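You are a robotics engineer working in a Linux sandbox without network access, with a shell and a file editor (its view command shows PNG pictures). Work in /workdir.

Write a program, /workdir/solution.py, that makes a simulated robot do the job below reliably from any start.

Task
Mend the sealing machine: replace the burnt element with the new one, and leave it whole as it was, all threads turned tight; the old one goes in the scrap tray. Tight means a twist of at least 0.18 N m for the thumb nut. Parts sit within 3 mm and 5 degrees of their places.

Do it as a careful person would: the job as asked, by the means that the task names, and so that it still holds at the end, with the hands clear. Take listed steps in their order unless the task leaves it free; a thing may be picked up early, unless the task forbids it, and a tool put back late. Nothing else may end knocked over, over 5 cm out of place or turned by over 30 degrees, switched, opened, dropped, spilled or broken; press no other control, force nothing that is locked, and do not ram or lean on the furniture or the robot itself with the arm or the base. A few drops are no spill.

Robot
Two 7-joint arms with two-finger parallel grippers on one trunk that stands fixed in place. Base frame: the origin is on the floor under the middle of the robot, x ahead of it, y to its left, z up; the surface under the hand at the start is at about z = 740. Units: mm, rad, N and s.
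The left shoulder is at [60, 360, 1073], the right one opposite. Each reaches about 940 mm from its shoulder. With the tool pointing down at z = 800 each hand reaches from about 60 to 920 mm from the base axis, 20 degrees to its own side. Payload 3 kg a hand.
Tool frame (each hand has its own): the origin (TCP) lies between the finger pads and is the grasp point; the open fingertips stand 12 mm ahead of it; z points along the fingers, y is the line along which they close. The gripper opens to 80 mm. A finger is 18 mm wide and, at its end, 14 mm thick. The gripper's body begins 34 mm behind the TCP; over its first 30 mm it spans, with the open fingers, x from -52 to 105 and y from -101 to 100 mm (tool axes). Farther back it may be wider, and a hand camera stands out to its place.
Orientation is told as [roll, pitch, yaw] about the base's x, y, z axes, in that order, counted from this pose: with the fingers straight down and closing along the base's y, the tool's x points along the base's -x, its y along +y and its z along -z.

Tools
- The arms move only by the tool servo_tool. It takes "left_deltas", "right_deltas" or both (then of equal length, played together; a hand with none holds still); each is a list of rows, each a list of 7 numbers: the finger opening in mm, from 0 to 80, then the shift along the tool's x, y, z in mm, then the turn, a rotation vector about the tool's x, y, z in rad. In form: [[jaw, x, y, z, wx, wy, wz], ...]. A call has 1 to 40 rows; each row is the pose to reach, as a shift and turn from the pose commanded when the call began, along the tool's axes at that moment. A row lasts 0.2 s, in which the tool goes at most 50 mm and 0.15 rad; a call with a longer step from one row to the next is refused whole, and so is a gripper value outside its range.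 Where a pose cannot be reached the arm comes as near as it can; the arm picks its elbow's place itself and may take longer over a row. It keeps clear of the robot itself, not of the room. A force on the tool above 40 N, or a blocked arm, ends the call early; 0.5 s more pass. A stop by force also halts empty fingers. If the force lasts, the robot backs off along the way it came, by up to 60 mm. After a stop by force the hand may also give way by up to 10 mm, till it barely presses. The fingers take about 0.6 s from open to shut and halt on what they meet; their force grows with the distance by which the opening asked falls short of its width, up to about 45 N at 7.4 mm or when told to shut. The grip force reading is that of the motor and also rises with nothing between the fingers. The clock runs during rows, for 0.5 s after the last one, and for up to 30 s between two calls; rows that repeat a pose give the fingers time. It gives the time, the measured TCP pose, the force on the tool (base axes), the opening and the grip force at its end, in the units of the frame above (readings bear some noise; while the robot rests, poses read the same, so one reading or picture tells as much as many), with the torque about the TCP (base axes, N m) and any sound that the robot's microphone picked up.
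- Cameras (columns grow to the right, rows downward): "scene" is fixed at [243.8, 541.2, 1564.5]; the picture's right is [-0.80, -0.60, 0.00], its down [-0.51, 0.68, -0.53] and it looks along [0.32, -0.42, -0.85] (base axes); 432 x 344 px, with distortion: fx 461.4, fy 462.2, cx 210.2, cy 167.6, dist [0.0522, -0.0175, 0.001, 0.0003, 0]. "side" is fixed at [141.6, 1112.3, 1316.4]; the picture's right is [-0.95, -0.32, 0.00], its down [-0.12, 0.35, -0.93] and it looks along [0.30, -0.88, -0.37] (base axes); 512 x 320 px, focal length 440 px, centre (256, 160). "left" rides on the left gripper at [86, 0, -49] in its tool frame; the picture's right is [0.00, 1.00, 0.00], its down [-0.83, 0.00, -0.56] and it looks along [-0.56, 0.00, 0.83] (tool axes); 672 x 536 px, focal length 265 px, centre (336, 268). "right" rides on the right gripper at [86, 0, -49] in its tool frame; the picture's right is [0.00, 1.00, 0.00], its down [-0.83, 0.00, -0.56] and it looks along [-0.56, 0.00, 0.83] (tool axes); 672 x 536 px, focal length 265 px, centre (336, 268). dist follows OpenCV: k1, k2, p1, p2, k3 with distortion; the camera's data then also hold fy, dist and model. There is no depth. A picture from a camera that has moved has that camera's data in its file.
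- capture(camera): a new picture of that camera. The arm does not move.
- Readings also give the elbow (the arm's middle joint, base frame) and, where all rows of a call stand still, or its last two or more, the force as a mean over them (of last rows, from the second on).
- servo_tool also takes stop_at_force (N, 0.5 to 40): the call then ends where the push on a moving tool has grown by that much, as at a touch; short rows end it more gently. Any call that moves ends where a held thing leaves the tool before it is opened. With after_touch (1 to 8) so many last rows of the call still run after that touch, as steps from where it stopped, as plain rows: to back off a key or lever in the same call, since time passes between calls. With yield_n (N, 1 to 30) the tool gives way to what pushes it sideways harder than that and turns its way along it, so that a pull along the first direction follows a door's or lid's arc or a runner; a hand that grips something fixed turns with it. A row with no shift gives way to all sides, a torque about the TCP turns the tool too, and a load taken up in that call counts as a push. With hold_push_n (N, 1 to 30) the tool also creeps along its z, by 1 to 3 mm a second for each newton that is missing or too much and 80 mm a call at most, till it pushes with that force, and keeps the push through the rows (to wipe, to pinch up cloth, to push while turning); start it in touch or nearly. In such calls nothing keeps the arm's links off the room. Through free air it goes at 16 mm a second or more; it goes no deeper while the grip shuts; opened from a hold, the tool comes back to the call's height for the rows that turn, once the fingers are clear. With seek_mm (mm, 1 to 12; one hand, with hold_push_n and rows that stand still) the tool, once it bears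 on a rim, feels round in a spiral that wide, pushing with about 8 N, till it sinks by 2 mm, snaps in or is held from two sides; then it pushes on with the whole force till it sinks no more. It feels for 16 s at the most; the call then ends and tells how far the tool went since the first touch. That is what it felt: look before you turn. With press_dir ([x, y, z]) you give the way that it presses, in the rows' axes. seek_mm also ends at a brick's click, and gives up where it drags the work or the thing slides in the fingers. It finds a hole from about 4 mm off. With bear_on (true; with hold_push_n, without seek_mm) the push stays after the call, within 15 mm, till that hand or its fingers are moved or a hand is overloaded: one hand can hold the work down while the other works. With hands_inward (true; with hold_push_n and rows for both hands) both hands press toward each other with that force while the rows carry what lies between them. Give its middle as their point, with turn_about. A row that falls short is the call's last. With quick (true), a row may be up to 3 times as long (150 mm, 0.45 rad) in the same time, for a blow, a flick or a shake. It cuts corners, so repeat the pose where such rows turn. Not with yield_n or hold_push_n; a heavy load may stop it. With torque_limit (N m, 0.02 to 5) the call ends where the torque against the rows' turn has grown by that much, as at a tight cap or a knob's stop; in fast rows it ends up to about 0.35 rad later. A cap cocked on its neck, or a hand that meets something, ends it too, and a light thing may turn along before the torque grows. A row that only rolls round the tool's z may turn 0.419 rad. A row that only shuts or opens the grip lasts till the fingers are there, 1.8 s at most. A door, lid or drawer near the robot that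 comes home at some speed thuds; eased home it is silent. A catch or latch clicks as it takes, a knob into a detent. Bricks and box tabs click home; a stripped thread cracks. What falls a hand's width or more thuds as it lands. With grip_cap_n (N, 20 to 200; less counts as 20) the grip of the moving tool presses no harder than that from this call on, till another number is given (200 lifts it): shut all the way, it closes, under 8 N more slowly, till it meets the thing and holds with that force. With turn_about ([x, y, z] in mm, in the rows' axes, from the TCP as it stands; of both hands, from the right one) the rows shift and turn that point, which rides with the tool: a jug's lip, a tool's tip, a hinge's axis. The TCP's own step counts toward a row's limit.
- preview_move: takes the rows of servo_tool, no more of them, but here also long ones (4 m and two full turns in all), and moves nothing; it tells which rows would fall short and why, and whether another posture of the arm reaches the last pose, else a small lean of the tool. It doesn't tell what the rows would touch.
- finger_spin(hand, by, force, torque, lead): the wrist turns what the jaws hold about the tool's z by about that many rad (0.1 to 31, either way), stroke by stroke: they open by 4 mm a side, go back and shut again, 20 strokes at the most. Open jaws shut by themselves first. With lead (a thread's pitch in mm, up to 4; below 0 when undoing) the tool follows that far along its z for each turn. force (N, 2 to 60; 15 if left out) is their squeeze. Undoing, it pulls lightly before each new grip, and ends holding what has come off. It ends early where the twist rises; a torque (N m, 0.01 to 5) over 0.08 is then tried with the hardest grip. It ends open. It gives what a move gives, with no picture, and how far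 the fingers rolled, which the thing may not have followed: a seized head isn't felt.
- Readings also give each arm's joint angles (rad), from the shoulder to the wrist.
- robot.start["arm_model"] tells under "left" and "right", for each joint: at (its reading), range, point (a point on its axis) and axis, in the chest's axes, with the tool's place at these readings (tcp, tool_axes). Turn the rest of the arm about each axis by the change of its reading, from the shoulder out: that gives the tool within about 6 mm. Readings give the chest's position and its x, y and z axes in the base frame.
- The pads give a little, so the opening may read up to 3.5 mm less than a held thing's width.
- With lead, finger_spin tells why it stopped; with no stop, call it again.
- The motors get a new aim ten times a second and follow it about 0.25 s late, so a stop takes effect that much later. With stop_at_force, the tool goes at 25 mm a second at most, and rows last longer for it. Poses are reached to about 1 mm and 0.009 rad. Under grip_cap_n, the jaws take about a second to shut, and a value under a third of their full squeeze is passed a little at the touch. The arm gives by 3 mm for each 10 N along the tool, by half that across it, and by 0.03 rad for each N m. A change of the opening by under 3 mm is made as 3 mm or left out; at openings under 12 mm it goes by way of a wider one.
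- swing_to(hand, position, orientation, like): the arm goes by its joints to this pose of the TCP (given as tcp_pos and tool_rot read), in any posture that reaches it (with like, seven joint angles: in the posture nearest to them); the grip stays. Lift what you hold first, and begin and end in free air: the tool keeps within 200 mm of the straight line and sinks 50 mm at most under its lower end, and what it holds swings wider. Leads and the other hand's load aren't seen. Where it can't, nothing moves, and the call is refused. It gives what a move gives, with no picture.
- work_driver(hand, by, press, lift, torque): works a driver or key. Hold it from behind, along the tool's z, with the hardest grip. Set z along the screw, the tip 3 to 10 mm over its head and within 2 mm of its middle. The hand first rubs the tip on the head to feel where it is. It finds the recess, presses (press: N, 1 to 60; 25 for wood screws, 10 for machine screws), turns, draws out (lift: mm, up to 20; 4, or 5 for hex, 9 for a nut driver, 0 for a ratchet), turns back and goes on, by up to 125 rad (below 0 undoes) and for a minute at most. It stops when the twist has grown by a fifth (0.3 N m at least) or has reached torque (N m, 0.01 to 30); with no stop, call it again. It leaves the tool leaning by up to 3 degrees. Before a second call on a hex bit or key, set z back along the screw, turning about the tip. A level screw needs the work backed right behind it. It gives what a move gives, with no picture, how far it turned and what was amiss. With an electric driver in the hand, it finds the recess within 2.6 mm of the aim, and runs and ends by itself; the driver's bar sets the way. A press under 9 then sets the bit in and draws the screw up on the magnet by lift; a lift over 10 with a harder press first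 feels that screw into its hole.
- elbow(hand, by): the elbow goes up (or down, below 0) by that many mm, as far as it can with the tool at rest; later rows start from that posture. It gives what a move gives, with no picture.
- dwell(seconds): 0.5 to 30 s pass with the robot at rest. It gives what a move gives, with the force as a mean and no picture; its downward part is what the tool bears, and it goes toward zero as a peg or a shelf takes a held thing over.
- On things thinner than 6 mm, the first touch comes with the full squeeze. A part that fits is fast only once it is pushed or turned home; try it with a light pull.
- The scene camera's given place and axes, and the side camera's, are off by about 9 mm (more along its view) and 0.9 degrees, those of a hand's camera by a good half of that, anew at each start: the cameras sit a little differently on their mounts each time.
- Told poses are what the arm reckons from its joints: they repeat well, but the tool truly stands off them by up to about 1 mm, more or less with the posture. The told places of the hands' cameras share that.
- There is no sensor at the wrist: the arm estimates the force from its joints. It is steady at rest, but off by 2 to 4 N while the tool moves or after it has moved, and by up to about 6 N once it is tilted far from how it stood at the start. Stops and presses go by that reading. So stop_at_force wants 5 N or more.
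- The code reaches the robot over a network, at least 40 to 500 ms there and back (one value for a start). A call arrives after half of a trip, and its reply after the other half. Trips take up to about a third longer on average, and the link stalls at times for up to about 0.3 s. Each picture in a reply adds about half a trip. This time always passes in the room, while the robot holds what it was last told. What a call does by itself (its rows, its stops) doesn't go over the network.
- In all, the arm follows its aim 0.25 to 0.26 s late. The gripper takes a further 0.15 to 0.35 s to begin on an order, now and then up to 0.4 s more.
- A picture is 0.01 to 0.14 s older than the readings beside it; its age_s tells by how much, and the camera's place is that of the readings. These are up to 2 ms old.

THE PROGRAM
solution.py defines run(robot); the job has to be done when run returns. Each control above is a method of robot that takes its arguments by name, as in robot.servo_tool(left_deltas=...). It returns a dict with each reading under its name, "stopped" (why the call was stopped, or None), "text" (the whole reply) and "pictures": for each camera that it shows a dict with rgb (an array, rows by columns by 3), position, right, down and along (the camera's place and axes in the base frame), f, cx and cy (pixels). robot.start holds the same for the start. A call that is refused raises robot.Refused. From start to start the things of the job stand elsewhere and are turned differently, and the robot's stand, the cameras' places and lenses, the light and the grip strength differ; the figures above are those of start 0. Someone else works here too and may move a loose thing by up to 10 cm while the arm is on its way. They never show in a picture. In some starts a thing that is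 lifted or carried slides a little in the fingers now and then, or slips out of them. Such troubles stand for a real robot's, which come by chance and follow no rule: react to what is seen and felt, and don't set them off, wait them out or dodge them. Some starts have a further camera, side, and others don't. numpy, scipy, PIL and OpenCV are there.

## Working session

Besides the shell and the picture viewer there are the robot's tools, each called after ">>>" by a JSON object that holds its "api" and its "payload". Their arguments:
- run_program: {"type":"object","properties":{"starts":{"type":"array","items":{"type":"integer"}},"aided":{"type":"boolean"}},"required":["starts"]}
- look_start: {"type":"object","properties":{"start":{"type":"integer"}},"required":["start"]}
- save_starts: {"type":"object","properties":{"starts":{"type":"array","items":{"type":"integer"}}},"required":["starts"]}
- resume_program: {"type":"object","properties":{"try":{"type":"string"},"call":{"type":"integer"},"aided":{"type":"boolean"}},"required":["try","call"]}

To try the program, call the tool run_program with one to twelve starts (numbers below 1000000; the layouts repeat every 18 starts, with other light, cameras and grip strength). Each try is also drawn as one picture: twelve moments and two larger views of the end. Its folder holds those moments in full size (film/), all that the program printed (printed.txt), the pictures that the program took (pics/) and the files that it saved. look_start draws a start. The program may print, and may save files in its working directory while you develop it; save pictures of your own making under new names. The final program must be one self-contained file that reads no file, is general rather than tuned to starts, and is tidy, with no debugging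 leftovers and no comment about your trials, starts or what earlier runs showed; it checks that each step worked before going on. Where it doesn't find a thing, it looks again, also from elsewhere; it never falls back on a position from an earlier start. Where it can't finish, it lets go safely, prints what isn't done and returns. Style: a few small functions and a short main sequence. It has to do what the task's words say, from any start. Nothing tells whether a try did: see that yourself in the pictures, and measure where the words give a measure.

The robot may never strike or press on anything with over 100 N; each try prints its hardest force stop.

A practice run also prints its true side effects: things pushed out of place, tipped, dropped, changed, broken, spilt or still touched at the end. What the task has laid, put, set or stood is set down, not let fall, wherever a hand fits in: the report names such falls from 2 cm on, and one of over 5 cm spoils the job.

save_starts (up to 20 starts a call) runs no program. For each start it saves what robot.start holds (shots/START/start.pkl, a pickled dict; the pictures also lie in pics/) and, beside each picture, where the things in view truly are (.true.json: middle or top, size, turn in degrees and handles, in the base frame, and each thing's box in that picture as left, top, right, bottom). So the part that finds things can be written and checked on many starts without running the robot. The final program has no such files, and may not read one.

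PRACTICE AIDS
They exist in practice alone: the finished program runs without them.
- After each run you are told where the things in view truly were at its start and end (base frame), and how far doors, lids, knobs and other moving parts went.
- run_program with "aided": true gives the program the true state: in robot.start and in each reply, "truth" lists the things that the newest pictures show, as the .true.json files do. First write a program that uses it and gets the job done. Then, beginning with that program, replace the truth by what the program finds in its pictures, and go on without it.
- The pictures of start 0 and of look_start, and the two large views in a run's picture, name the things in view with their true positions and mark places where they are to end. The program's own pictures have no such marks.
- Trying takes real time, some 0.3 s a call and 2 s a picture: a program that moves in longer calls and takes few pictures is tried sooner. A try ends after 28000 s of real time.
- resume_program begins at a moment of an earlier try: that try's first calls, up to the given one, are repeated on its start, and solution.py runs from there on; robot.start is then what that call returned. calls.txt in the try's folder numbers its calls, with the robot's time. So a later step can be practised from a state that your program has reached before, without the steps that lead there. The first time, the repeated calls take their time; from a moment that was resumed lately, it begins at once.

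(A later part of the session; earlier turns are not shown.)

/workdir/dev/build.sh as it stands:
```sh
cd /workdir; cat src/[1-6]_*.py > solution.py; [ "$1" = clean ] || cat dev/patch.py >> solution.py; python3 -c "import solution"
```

```bash
cd /workdir; python3 dev/lg.py 065_start159 s | tail -60; cat src/6_job.py
```

```text
== refit press arm c2 t1540 cpu2
== park press arm c2 t1540 cpu2
== look_round press arm c3 t1540 cpu3
## FALLEN True press arm lying 0 v3 707.8 -414.5 762.0 | 73 19 -874 true [([707.0, -414.0, 761.0], -176.0, 51)] 236s
 -> look_round None 722.1 -430.9 747.1 | 73 19 -874
== take press arm c14 t1559 cpu239
== retrieve press arm c14 t1559 cpu239
 -> retrieve right -0.1 -14.1 -28.0 | -4 -7 -626
 -> take right -0.1 -14.1 -28.0 | -4 -7 -626
!! TROUBLE park there is no room for the press arm
 -> park right -0.1 -14.1 -28.0 | -4 -7 -626
!! TROUBLE refit there is no room for the press arm
 -> refit right -0.1 -14.1 -28.0 | -4 -7 -626
== refit press arm c25 t1611 cpu243
== park press arm c25 t1611 cpu243
== set_down press arm c25 t1611 cpu245
 -> set_down None 645.5 -369.9 740.0 | -386 0 0
 -> park None 642.7 -376.1 739.6 | -388 -3 -1
== take press arm c52 t1660 cpu249
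 -> take right 5.3 0.0 -25.5 | 0 0 0
== set_down press arm c68 t1691 cpu252
 -> set_down machine 0.0 0.0 13.0 | 3142 0 0
 -> refit machine 0.0 0.0 13.0 | 3142 0 0
END 1739.8 95 253.645761359


# ---------------------------------------------------------------- the job

BED = 798
THREAD = 6
TIGHT = 0.25
TRIES = 14
FAINT, SEEN, SURE = 0.3, 0.42, 0.6
ROUGHLY = [20, 20, 10, 0.08, 0.015, 0.015]
LYING = [20, 12, 2, 0.08, 0.015, 0.015]
FALLEN = [12, 10, 10, 0.08, 0.13, 0.3]
NEARLY = [2.5, 2.5, 2.5, 0.01, 0.006, 0.006]
CLOSELY = [3, 3, 0.5, 0.02, 0.003, 0.003]
ACROSS = [0.1, 3, 0.5, 0.02, 0.003, 0.003]
FINELY = [0.8, 1.5, 0.5, 0.01, 0.003, 0.003]
PERCHED = [4, 4, 6, 0.03, 0.06, 0.02]
HELD = [1.5, 0.6, 1, 0.006, 0.012, 0.006]
SLID = [8, 1, 5, 0.01, 0.1, 0.01]
ASKEW = [6, 3, 5, 0.02, 0.2, 0.3]
LEANS = [(0, 0), (0.22, 0), (-0.22, 0), (0, 0.4), (0, -0.4), (0, 0.8), (0, -0.8)]


def persist(action, *arguments):
    """Call action, and again when it meets with trouble."""
    for left in reversed(range(TRIES)):
        try:
            return action(*arguments)
        except Trouble as trouble:
            if not left:
                raise
            print(f"Trying again: {trouble}.")


class Scene:
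    """The two hands, and all that is known of the things before them."""

    def __init__(self, robot):
        self.hands = left, right = Hand(robot, "left", 1), Hand(robot, "right", -1)
        self.machine = Thing("machine", MACHINE, "blue", BED, symmetry=1)
        self.tray = Thing("scrap tray", TRAY, "red")
        self.rest = Thing("spares rest", [block(110, 25, (0, 16))], "orange")
        self.arm = Part("press arm", ARM, "blue and black", right, pose(z=13, yaw=np.pi), 30,
                        pose(-5, 0, 25), {UPRIGHT: 32, ON_BACK: 32},
                        leeway=15, step=-80, play=4.5, symmetry=1)
        self.nuts = [Part("thumb nut", NUT, "brass", hand, pose(x, 0, 5 + THREAD, yaw), 10,
                          pose(z=14.5), {UPRIGHT: 24.6, ON_SIDE: 11.5},
                          leeway=0, thread=THREAD, step=40, symmetry=8)
                     for hand, x, yaw in ((right, 117, np.pi), (left, -117, 0))]
        self.frame = Part("clamp frame", FRAME, "steel", left, pose(z=2), 19,
                          pose(-28, 0, 14), {UPRIGHT: 47.6, ON_BACK: 47.6})
        self.cover = Part("tape cover", COVER, "orange", left, pose(), 12,
                          pose(z=16), {UPRIGHT: 20.7, ON_BACK: 38}, squeeze=20, play=2.2)
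        self.old = Part("burnt element", ELEMENT, "dark", right, HALF_TURN, 14,
                        pose(z=14.5), {UPRIGHT: 13.3, ON_SIDE: 8.5}, squeeze=20)
        self.new = Part("new element", ELEMENT, "white", left, pose(), 14, pose(-12, 0, 14.5),
                        {UPRIGHT: 13.3, ON_SIDE: 8.5, ON_BACK: 13.3}, squeeze=20, height=TABLE + 16)
        self.parts = [self.arm, *self.nuts, self.frame, self.cover, self.old, self.new]
        for part in self.parts[:-1]:
            part.carrier, part.offset = self.machine, part.home
        self.chart = None

    def known(self):
        return [t for t in (self.machine, self.tray, self.rest, *self.parts) if t.offset is not None]

    def borne_by(self, carrier):
        return [part for part in self.parts if part.carrier is carrier]

    def seated(self, part):
        return part.carrier is self.machine and part.apart(part.home, part.offset) < part.play

    def pieces(self, thing):
        """Offsets and solids of thing and of the parts that it bears."""
        return [(np.eye(4), thing.solids), *((p.offset, p.solids) for p in self.borne_by(thing))]

    def bodies(self, but):
        """Poses and solids of all that is known, but for one thing and what it bears."""
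        return [(t.pose, t.solids) for t in self.known() if but not in (t, t.carrier)]

    def match(self, views, thing, guess, spread):
        """Fit thing to views. Returns its pose, and how well that fits."""
        if thing is self.machine:
            return self.match_machine(views, guess, spread)
        place, quality = fit(views, guess, self.pieces(thing)[:1], spread, self.bodies(but=thing))
        return place, 0 if self.mistaken(views, thing, place) else quality

    def match_machine(self, views, guess, spread):
        """Fit the machine with its parts, and then by itself, as a part may be out of place."""
        pieces, others = self.pieces(self.machine), self.bodies(but=self.machine)
        rough, least = fit(views, guess, pieces, spread, others)
        others += [(rough @ offset, solids) for offset, solids in pieces[1:]]
        place, quality = fit(views, rough, pieces[:1], FINELY, others)
        if quality < SURE:
            rival, merit = fit(views, guess, pieces[:1], FINELY, others)
            if merit > quality + 0.2:
                place, quality = rival, merit
        return place, max(quality, least)

    def mistaken(self, views, thing, place):
        """Whether it is the thing's twin that lies at place, or something of the wrong colour.

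        The press arm has much the same outline both ways up, but only its pad is red.
        """
        arm_marks = (ARM_PAD, True) if thing.lying == ON_BACK else (ARM_BACK, False)
        marks, red = (TRAY_ENDS, True) if thing is self.tray else arm_marks
        for view in views if thing in (self.arm, self.tray) else ():
            in_front = [(place, thing.solids), *((p.pose, p.solids) for p in self.borne_by(view.hand))]
            *colours, seen = view.colours(apply(place @ thing.turned, marks[:, None]), in_front)
            if np.sum(seen & (COLOURS["red"](*colours) != red)) > 2 + 0.35 * seen.sum():
                return True
        return any(other.model is thing.model and norm((place - other.pose)[:3, 3]) < 10
                   for other in self.known() if other is not thing)

    def likely(self, thing, place):
        """Whether a free-standing thing can have got to place."""
        if thing.offset is None:
            return True
        if thing is self.machine:
            return place[:, 0] @ thing.pose[:, 0] > 0
        return not any(other.covers(place[:3, 3]) for other in {self.machine, self.tray} - {thing})

    def sunk(self, part, place):
        """Whether a part would lie deeper at place than it can."""
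        if part.carrier is self.machine:
            return place[2, 3] < BED + part.home[2, 3] - 2
        return place[2, 3] < (BED if self.machine.covers(place[:3, 3]) else TABLE) - 3

    def spot(self, view, thing):
        """Look for a free-standing thing where it was, and then all over the picture."""
        matches = [] if thing.offset is None else [self.match([view], thing, thing.pose, CLOSELY)]
        if not matches or matches[0][1] < SURE:
            heights = {thing.height, TABLE} if thing is self.new else {thing.height}
            guesses = [guess for height in heights for guess in candidates(view, thing, height)]
            for guess in guesses + [place for place, _ in matches]:
                matches.append(fit([view], guess, self.pieces(thing), ROUGHLY) if thing is self.machine
                               else self.match([view], thing, guess, LYING))
        for place, quality in sorted(matches, key=itemgetter(1), reverse=True):
            if quality > SEEN and self.likely(thing, place):
                thing.seen_at(place)
                return True
        return False

    def trials(self, views, part, guesses, spread, pitch=0, roll=0):
        """Quality, pose and way of lying for each match of part near guesses, with this lean."""
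        for lying in part.widths:
            part.lay(lying)
            middle = pose(z=part.high[2] / 2)
            lean = middle @ pose(pitch=pitch, roll=roll) @ inv(middle)
            for guess, turn in product(guesses, [np.eye(4), HALF_TURN][:1 + (lying == ON_SIDE)]):
                place, quality = self.match(views, part, guess @ turn @ lean, spread)
                doubt = 0.1 * (spread is FALLEN) + 0.02 * (lying != UPRIGHT) + self.sunk(part, place)
                yield quality - doubt, place, lying

    def spot_fallen(self, views, part):
        """Look for a part that may have rolled over, or lie on other things, or lean on them."""
        guesses = [part.pose]
        for height, view in product((TABLE, TABLE + 22, TABLE + 44, BED + 9), views):
            guesses += [guess for guess in candidates(view, part, height, 2)
                        if min(part.apart(guess, other) for other in guesses) > 6]
        flat = [level(guess, TABLE) for guess in guesses if guess[2, 3] < TABLE + 10]
        best = max(self.trials(views, part, flat, LYING), key=itemgetter(0), default=[0])
        for lean in LEANS:
            if best[0] < SURE:
                best = max(best, *self.trials(views, part, guesses, FALLEN, *lean), key=itemgetter(0))
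        part.lay(best[2])
        place, quality = self.match(views, part, best[1], CLOSELY)
        if quality > SEEN:
            part.put(place)
        else:
            part.lay(UPRIGHT)
        return quality > SEEN

    def refine(self, view, thing, spread, wider=None, guesses=()):
        """Measure a thing's pose. If in doubt, try other guesses too, with a wider spread."""
        place, quality = self.match([view], thing, thing.pose, spread)
        for guess in guesses if quality < SURE else ():
            rival, merit = self.match([view], thing, guess, wider)
            if merit - 0.1 > quality and not self.sunk(thing, rival):
                place, quality = rival, merit - 0.1
        seen = quality > (FAINT if thing is self.machine else SEEN)
        if seen:
            thing.seen_at(place)
        return seen

    def measure(self, view, thing, spread=CLOSELY):
        if not self.refine(view, thing, spread, PERCHED, [thing.pose] * (thing is not self.machine)):
            raise Trouble(f"the {thing.name} is not where it was")

    def inspect(self, part, spread):
        """Measure how part lies in the fingers: it may have slid or swung in them."""
        view = part.hand.look()
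        swings = [part.hand.pose @ pose(pitch=0.15 * k) @ part.offset for k in range(-3, 4)]
        self.refine(view, part, HELD, spread, swings)

    def search(self, hand, thing):
        """Look for thing from high up, from one place after another."""
        lookouts = [hand.home, pose(386, 120 * hand.side, 1110), pose(560, 300 * hand.side, 1080),
                    pose(520, 120 * hand.side, 1080, -0.6 * hand.side)]
        for lookout in lookouts[1:] + lookouts[:1] if thing is self.machine else lookouts:
            hand.travel(lookout)
            view = hand.look()
            if self.spot(view, thing):
                return view
        raise Trouble(f"the {thing.name} is not to be seen")

    def locate(self, hand, thing, stand):
        """Find thing from close by. stand is where the hand looks from, in the thing's frame."""
        for _ in range(4):
            expected = thing.pose
            hand.travel(level(expected @ stand, CARRY))
            view = hand.look()
            if not self.spot(view, thing):
                self.search(hand, thing)
            elif thing.apart(expected, thing.pose) < 25:
                self.measure(view, thing)
                return view
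        raise Trouble(f"the {thing.name} is not seen clearly")

    def find(self, part):
        """Measure a loose part from close by. Unless it lies as it was left, it counts as astray."""
        part.astray, expected = True, part.pose
        part.hand.travel(level(expected @ part.stand, CARRY))
        view = part.hand.look()
        if not self.spot(view, part) or part.apart(expected, part.pose) > 25:
            raise Trouble(f"the {part.name} is not where it was")
        self.measure(view, part)
        part.astray = False

    def find_seat(self, part):
        return self.locate(part.hand, self.machine, part.seat @ part.stand)

    def calibrate(self, hand):
        """Find how the camera truly sits, from views of the machine from opposite sides."""
        machine, pieces = self.machine, self.pieces(self.machine)
        marks = [[117, 0, 0], [-117, 0, 0], [0, 60, 0], [0, -60, 0]]
        views, spotted = [self.search(hand, machine)], [machine.pose]
        for x, yaw in (-120 * hand.side, np.pi / 2), (0, np.pi / 2), (0, -np.pi / 2):
            hand.move(machine.pose @ pose(x, 0, 127, yaw))
            views.append(hand.look())
            if not self.spot(views[-1], machine):
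                raise Trouble("the machine is not where it was")
            spotted.append(machine.pose)

        def mismatch(values):
            mount, place = pose(*values[:6]), machine.pose @ pose(*values[6:8], 0, values[8])
            gaps = [weight * apply(view.told @ mount @ sight - place, marks).ravel()
                    for view, sight, weight in zip(views, sights, (0.3, 1, 1, 1))]
            return np.r_[np.concatenate(gaps), values[:6] / [20, 20, 20, 0.03, 0.03, 0.03]]

        for spread in ROUGHLY, NEARLY, NEARLY:
            fits = [max((fit([view], guess, pieces, spread) for guess in (own, machine.pose)),
                        key=itemgetter(1)) for view, own in zip(views, spotted)]
            sights = [inv(view.camera) @ place for view, (place, _) in zip(views, fits)]
            result = least_squares(mismatch, np.zeros(9), x_scale="jac")
            hand.mount = pose(*result.x[:6])
            machine.put(machine.pose @ pose(*result.x[6:8], 0, result.x[8]))
        if np.abs(result.fun[:-6]).max() > 1.5 or min(quality for _, quality in fits) < FAINT:
            hand.mount = np.eye(4)
            raise Trouble("the views of the machine do not agree")


class Handling(Scene):
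    """Ways of taking parts up and setting them down."""

    def withdraw(self):
        """Take the hands that bear no part out of the way, and open them."""
        for hand in self.hands:
            if any(map(self.holds, self.borne_by(hand))):
                continue
            if hand.jaw < hand.width - 2:
                hand.grip(hand.width + 8)
            if norm(hand.pose - hand.home) > 10:
                hand.travel(hand.home)
< truncated lines 299-319 >
...bove = grasp @ pose(z=max(38, BED + 24 - grasp[2, 3]))
        hand.jaw = opening
        hand.move(raised(above, max(above[2, 3], CARRY - 20)))
        hand.move(above, 20)

    def reach_for(self, part):
        """Bring the open fingers round a part. From close by, the press arm's hinge is out of sight."""
        hand, spread = part.hand, ACROSS if part is self.arm else CLOSELY
        if part.carrier is self.machine:
            view = self.find_seat(part)
            if not self.refine(view, part, CLOSELY, PERCHED, [part.pose]):
                self.lose(part)
                raise Trouble(f"the {part.name} is not in its place")
        else:
            places = part.pose @ part.turns()
            room = np.minimum(self.chart.room(hand, places @ part.stand), 20)
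            part.put(places[(room + 15 * (np.arange(len(room)) == 0)).argmax()])
            self.find(part)
        self.approach(hand, self.grasp_pose(part), part.width + 20)
        self.measure(hand.look(), part, spread)
        hand.move(self.grasp_pose(part), 3, stop_at_force=8)
        self.measure(hand.look(), part, spread)
        miss = (hand.pose - self.grasp_pose(part))[:3, 3]
        if max(norm(miss[:2]), miss[2]) > 4:
            part.astray = part.carrier is None
            raise Trouble(f"the fingers did not get round the {part.name}")
        hand.settle(self.grasp_pose(part), 40)

    def lift(self, part, offset):
        """Raise a part that has been gripped, and that lies at offset in the fingers."""
        hand = part.hand
        gripped = -5 < hand.width - part.width < (10 if part.astray else 3)
        if not gripped or hand.rise(3, 1, stop_at_force=18):
            hand.grip(hand.width + 12)
            part.astray = part.carrier is None
            raise Trouble(f"the {part.name} does not come up")
        if part.carrier is None and part.pose[2, 3] < TABLE + 8:
            self.chart.bare |= part.covers(GRID, 30) & ~self.chart.unknown
        part.put(part.nearest(hand.pose @ offset, hand.pose), hand)
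        part.source, part.tilt = hand.pose, TILT
        hand.rise(part.entry, 3)
        hand.rise(CARRY - hand.pose[2, 3], 25)

    def take(self, part):
        if part.astray:
            return self.retrieve(part)
        self.reach_for(part)
        if part in self.nuts and part.carrier is self.machine:
            self.unscrew(part)
        else:
            part.hand.grip(0, part.squeeze)
        x, _, z = (inv(part.hand.pose) @ part.pose)[:3, 3]
        self.lift(part, inv(part.grip) if part in self.nuts else pose(x, 0, z))

    def look_round(self, part):
        """Find a part that has gone astray, from three sides of where it is thought to be."""
        hand, (x, y), views = part.hand, part.pose[:2, 3], []
        for yaw in hand.posture(part.pose)[1] + hand.side * np.pi / 4 + np.array([-1, 0, 1]):
            stands = np.array([pose(x, y, CARRY + 50, yaw) @ pose(-back, aside) for aside, back
                               in product((0, 45, -45, 90, -90), (20, 60, 100))])
            hand.travel(stands[np.minimum(self.chart.room(hand, stands), 20).argmax()])
            views.append(hand.look())
        if not self.spot_fallen(views, part):
            self.search(hand, part)
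            raise Trouble(f"the {part.name} was not near by")
        seat = self.machine.pose @ part.seat
        if part.lying == UPRIGHT and part.apart(seat, part.nearest(part.pose, seat)) < 7:
            part.put(part.nearest(part.pose, seat), self.machine)

    def get_at(self, part, goal, opening):
        """Bring the fingers down to goal, at a part that does not lie as it should."""
        hand, part.astray = part.hand, True
        hand.travel(raised(goal @ pose(z=50), CARRY))
        self.approach(hand, goal, opening)
        hand.move(goal, 3, stop_at_force=8)
        if norm((hand.pose - goal)[:3, 3]) > 8:
            raise Trouble(f"the fingers did not get at the {part.name}")

    def retrieve(self, part):
        """Pick up a part that has gone astray. If the fingers have no room, draw it out first."""
        try:
            grasp, opening = self.chart.free_grip(part)
        except Trouble:
            self.drag(part)
            raise
        self.get_at(part, grasp, opening)
        part.hand.grip(0, part.squeeze)
        self.lift(part, inv(grasp) @ part.pose)
        self.inspect(part, ASKEW)

    def drag(self, part):
        """Slide a part over the table, with the shut fingers pressed on its top."""
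        hand, (press, shift) = part.hand, self.chart.free_drag(part)
        self.get_at(part, press, 0)
        hand.rise(-12, 1, stop_at_force=5)
        hand.play(inv(hand.pose) @ hand.path(shift @ hand.pose, 2), hold_push_n=8)
        part.put(shift @ part.pose)

    def topple(self, part):
        """Tip a part that lies on its side over, with a gently rising stroke of one finger."""
        hand, (_, _, top) = part.hand, part.high
        way = level(part.pose, TABLE + 12) @ [pose(0, 9, 0.55 * top), pose(0, 41, 1.1 * top)]
        start, end = max(way, way @ HALF_TURN, key=lambda way: -abs(hand.posture(way[0])[2]))
        self.get_at(part, start, part.width + 26)
        hand.move(end, 1, stop_at_force=15)

    def turn_over(self, part):
        """Lift a part that lies on its back by one end, and lay it down end over end."""
        hand, place = part.hand, level(part.pose, TABLE)
        rooms = self.chart.room_to_turn(part, place[None])
        first, *way, last = place @ part.somersaults()[rooms.argmax()]
        width = 59 if part is self.arm else part.width
        self.get_at(part, first, width + 17)
        hand.grip(0, 20)
        if abs(hand.width - width) > 4:
            raise Trouble(f"the fingers missed the end of the {part.name}")
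        for step in way:
            hand.move(step, 10, stop_at_force=20)
        hand.move(last, 2, stop_at_force=6)
        hand.grip(width + 17)
        part.put(place @ HALF_TURN)

    def bring(self, part, place, carrier):
        """Carry part to just above place."""
        hand, above = part.hand, raised(place @ part.hold(), CARRY)
        (hand.move if self.chart.lets_through(part, hand.path(above, 30)) else hand.travel)(above)
        for height in part.entry + 8, part.entry + 2:
            self.inspect(part, SLID)
            if carrier and norm(coords(part.offset)[4:]) > 0.11:
                raise Trouble(f"the {part.name} has swung in the fingers")
            if hand.move(pose(z=height) @ place @ part.hold(), 5, stop_at_force=10):
                raise Trouble(f"something is in the way of the {part.name}")

    def lower(self, part, place):
        """Lower part till it touches. Tells how far from the height of place it then is."""
        hand, goal = part.hand, place @ part.hold()
        hand.settle(goal, part.high[0])
        hand.rise((goal - hand.pose)[2, 3] - 8, 1, stop_at_force=6)
        return abs(hand.pose - goal)[2, 3]

    def insert(self, part, place):
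        """Lower part into its seat, feeling for the way in. Tells whether it got there."""
        hand, goal = part.hand, place @ part.hold()
        if part is self.arm:
            hand.move(pose(z=27) @ goal, 2, stop_at_force=10)
            hand.settle(goal, part.high[0])
            hand.wiggle_down((hand.pose - goal)[2, 3] - 17)
            return self.lower(part, place) < 6.5
        gap = self.lower(part, place)
        for _ in range(2):
            if gap > 2.5:
                hand.feel_in()
                gap = abs(hand.pose - goal)[2, 3]
                if part is self.cover:  # No pin centres it lengthwise.
                    hand.rise(3)
                    gap = self.lower(part, place)
        return gap < 3.5

    def set_down(self, part, place, carrier=None):
        """Carry part to place, lower it till it rests there, and let go."""
        hand = part.hand
        self.bring(part, place, carrier)
        if carrier is None:
            self.lower(part, place)
        jammed = carrier is not None and not self.insert(part, place)
        if jammed or not self.holds(part):
            hand.rise(part.entry, 4)
            raise Trouble(f"the {part.name} does not go down")
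        hand.grip(hand.width + 10, part.squeeze)
        rolled = abs(coords(part.pose)[5]) > 0.35
        part.put(place, carrier)
        part.astray = rolled
        if part in self.nuts and carrier:
            self.run_down(part)
        hand.move(hand.pose @ pose(z=30), 10)

    def put_back(self, part):
        """Lower part to where it was taken up, and let go."""
        hand = part.hand
        hand.travel(raised(part.source, CARRY))
        hand.move(pose(z=-10) @ part.source, 3, stop_at_force=6)
        hand.grip(hand.width + 10, part.squeeze)
        self.lose(part)

    def unscrew(self, nut):
        """Turn a nut till a light pull lifts it. It stays in the fingers."""
        hand, middle = nut.hand, self.grasp_pose(nut)
        turns = np.clip((nut.seat - nut.offset)[2, 3], 0, THREAD) + 0.4
        for _ in range(10):
            hand.twirl(middle, turns, nut.width)
            before = hand.pose
            hand.rise(3, 1, stop_at_force=12)
            if (hand.pose - before)[2, 3] > 1.6:
                return
            turns = 0.7
        raise Trouble("a thumb nut does not come off")

    def run_down(self, nut):
        """Screw a nut down till it all but bears: tightened alone, it would tip the frame up."""
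        nut.hand.twirl(self.grasp_pose(nut), 0.5 - THREAD, nut.width)
        nut.hand.grip(nut.width + 8)
        nut.offset = nut.home

    def check_seat(self, view, part):
        self.measure(view, part)
        if not self.seated(part):
            raise Trouble(f"the {part.name} does not sit right")
        part.offset = part.home


class Bench(Handling):
    """The steps of the job. Each checks its result, and can be begun anew after trouble."""

    def survey(self):
        """Calibrate both cameras on the machine, and find the new element and the tray."""
        self.withdraw()
        for hand, thing in zip(self.hands, (self.new, self.tray)):
            view = hand.look()
            hand.cast = table_colour(view)
            hand.front[0] = np.clip(Chart(view, []).edge + 110, 420, 560)
            persist(self.calibrate, hand)
            self.search(hand, thing)
            hand.travel(hand.home)
        self.rest.put(level(self.new.pose, TABLE))

    def prepare(self, part):
        """Clear the bench of both hands, chart the table, and find part if it has gone astray."""
        self.withdraw()
        view = part.hand.look()
        self.chart = Chart(view, self.known())
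        if part.astray:
            self.look_round(part)
            self.chart = Chart(view, self.known())

    def park(self, part):
        """Lay part on the table, where it is easy to pick up again."""
        if not self.holds(part):
            self.prepare(part)
            self.take(part)
        self.set_down(part, self.chart.free_place(part))
        if not part.astray:
            self.find(part)
            if part.lying != UPRIGHT:
                (self.topple if part.lying == ON_SIDE else self.turn_over)(part)
        if part.astray:
            raise Trouble(f"the {part.name} may not be upright yet")

    def in_tray(self, part):
        ends = apply(part.pose, [part.low, part.high])
        return self.tray.covers(ends).all() and ends[:, 2].max() < TABLE + 24

    def scrap(self, part):
        hand, tray = part.hand, self.tray
        spots = np.array([turn @ pose(x, 0, 4) for x in (0, 12, -12) for turn in tray.turns()])

        def room(grip):
            return np.minimum(self.chart.room(hand, tray.pose @ spots @ grip), 30)

        if not self.holds(part):
            self.prepare(part)
            if self.in_tray(part):
                return
            if not part.astray:
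                grips = [pose(x, 0, 14.5) for x in (0, 30, -30, 65)]
                part.grip = max(grips, key=lambda grip: room(grip).max())
            self.take(part)
        grip = inv(part.offset)
        self.locate(hand, tray, spots[room(grip).argmax()] @ grip)
        self.set_down(part, tray.pose @ spots[room(grip).argmax()])
        part.astray = True
        self.measure(self.locate(hand, tray, inv(tray.pose) @ hand.pose), part)
        if not self.in_tray(part):
            raise Trouble(f"the {part.name} is not in the tray")

    def refit(self, part):
        if self.holds(part) or part.astray or part.lying != UPRIGHT:
            self.park(part)
        self.prepare(part)
        self.find_seat(part)
        self.take(part)
        self.set_down(part, self.machine.pose @ part.seat, self.machine)
        view = self.find_seat(part)
        self.check_seat(view, part)
        return view

    def clamp(self, frame):
        """Refit the frame. If that has shifted the cover under it, begin again with the cover."""
        if not self.seated(self.cover):
            self.park(frame)
            self.refit(self.cover)
        self.check_seat(self.refit(frame), self.cover)

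    def tighten(self, nut):
        """Turn a nut on till the full twist is felt twice, as the frame under it gives at first."""
        if not self.seated(nut):
            self.refit(nut)
        self.withdraw()
        self.reach_for(nut)
        hand, middle, felt = nut.hand, self.grasp_pose(nut), 0
        for _ in range(10):
            hand.twirl(middle, -0.5, nut.width)
            hand.grip(nut.width + 8)
            hand.move(middle @ pose(yaw=0.4))
            felt += hand.wrench(TIGHT)
            if felt == 2:
                hand.move(middle)
                nut.offset = level(nut.offset, nut.home[2, 3])
                return self.check_seat(self.find_seat(nut), nut)
        raise Trouble("a thumb nut does not get tight")

    def finish(self):
        """Put down whatever is still in the fingers, and take the hands away."""
        for part in filter(self.holds, self.parts):
            try:
                self.set_down(part, self.chart.free_place(part))
            except Trouble:
                self.put_back(part)
        self.withdraw()


def run(robot):
    bench = Bench(robot)
    steps = [(bench.park, part) for part in (bench.arm, *bench.nuts, bench.frame, bench.cover)]
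    steps += [(bench.scrap, bench.old), (bench.refit, bench.new), (bench.refit, bench.cover)]
    steps += [(bench.clamp, bench.frame)] + [(bench.refit, nut) for nut in bench.nuts[::-1]]
    steps += [(bench.tighten, nut) for nut in bench.nuts] + [(bench.refit, bench.arm)]
    try:
        bench.survey()
        while steps:
            persist(*steps[0])
            steps.pop(0)
    except (Trouble, robot.Refused) as trouble:
        left = ", ".join(f"{step.__name__} the {part.name}" for step, part in steps)
        print(f"Stopped: {trouble}. Not done: {left}.")
    try:
        bench.finish()
    except (Trouble, robot.Refused) as trouble:
        print(f"The hands are not clear: {trouble}.")
```

View /workdir/runs/065_start159/film.png

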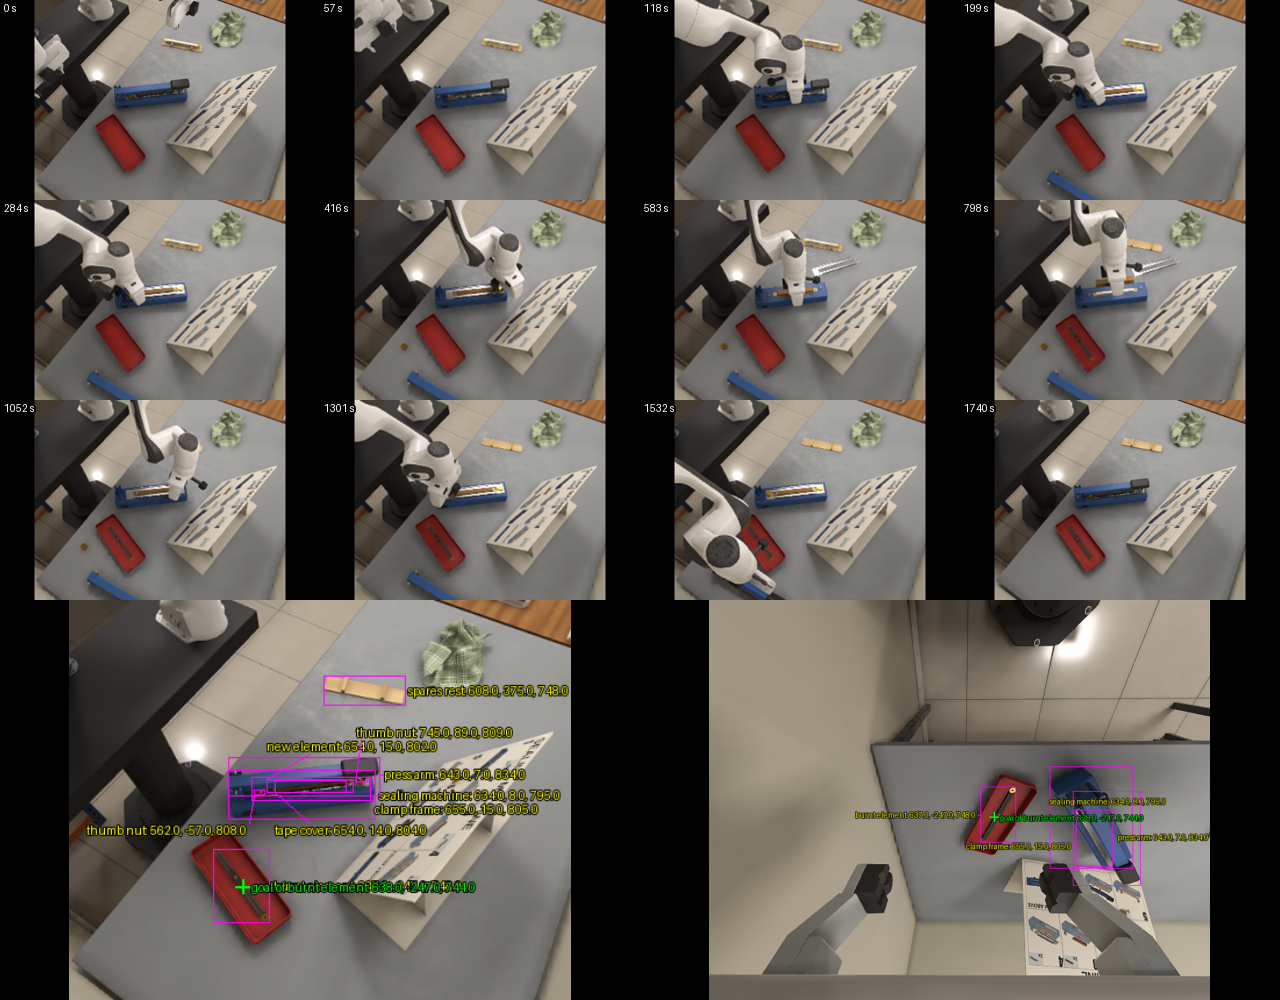

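```bash
cd /workdir; sh dev/build.sh clean; python3 -m py_compile solution.py && python3 -m pyflakes solution.py 2>/dev/null; wc solution.py; grep -n "pickle\|truth\|open(\|_log\|import" solution.py; cp solution.py dev/solution_066.py; mkdir -p dev/src_066; cp src/* dev/src_066/; diff dev/solution_063.py solution.py
```

```text
 1451  8707 70602 solution.py
7:from itertools import product
8:from operator import itemgetter
10:import cv2
11:import numpy as np
12:from numpy.linalg import inv, norm
13:from scipy import ndimage
14:from scipy.optimize import least_squares
15:from scipy.spatial import ConvexHull
16:from scipy.spatial.transform import Rotation
191a192
> TILT = 0.54
274c275,276
<     From the pose stand the hand sees it best.
---
>     From the pose stand the hand sees it best, and in the pose source it last took it up.
>     tilt is how far the hand may lean sideways so as to set it down level.
282a285
>         self.source, self.tilt = None, TILT
298c301
<         return pose(*position, np.clip(pitch, -0.2, 0.55), np.clip(roll, -0.54, 0.54))
---
>         return pose(*position, np.clip(pitch, -0.2, 0.55), np.clip(roll, -self.tilt, self.tilt))
716,719c719,721
<     def room(self, hand, poses):
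<         """How much room the gripper, its camera and the wrist have in each of these poses."""
<         lowest = apply(poses[0], GRIPPER)[:, 2].min() - 6
<         tall = self.walls | self.unknown & (lowest < LOW)
---
>     def taller_than(self, height, hand):
>         """The cells in which something stands higher than this, leaving out what hand bears."""
>         tall = self.walls | self.unknown & (height < LOW)
722c724
<             if standing and thing.pose[2, 3] + thing.high[2] > lowest:
---
>             if standing and thing.pose[2, 3] + thing.high[2] > height:
724,727c726,734
<         return np.min([clearance(tall, poses @ pose(z=50), (-33, -101), (52, 101)),
<                        clearance(tall, poses @ pose(z=50), (-105, -25), (-33, 25)),
<                        clearance(self.walls, poses @ WRIST, (-33, -55), (52, 55)),
<                        hand.slack(poses)], 0)
---
>         return tall
> 
>     def room(self, hand, poses):
>         """How much room the wrist, both halves of the gripper and its camera have in these poses."""
>         rooms = [hand.slack(poses), clearance(self.walls, poses @ WRIST, (-33, -55), (52, 55))]
>         for x, y in ((-33, 52), (-101, 0)), ((-33, 52), (0, 101)), ((-105, -33), (-25, 25)):
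>             lowest = apply(poses[0], dots((x, y, 35)))[:, 2].min() - 6
>             rooms.append(clearance(self.taller_than(lowest, hand), poses @ pose(z=50), *zip(x, y)))
>         return np.min(rooms, 0)
809a817
>             part.tilt *= 0.8  # A hand that leans less needs less room.
819a828
> TRIES = 14
835c844
< def persist(action, *arguments, tries=14):
---
> def persist(action, *arguments):
837c846
<     for left in reversed(range(tries)):
---
>     for left in reversed(range(TRIES)):
1143a1153
>         part.source, part.tilt = hand.pose, TILT
1279a1290,1297
>     def put_back(self, part):
>         """Lower part to where it was taken up, and let go."""
>         hand = part.hand
>         hand.travel(raised(part.source, CARRY))
>         hand.move(pose(z=-10) @ part.source, 3, stop_at_force=6)
>         hand.grip(hand.width + 10, part.squeeze)
>         self.lose(part)
> 
1409c1427,1430
<             persist(self.park, part, tries=3)
---
>             try:
>                 self.set_down(part, self.chart.free_place(part))
>             except Trouble:
>                 self.put_back(part)
```

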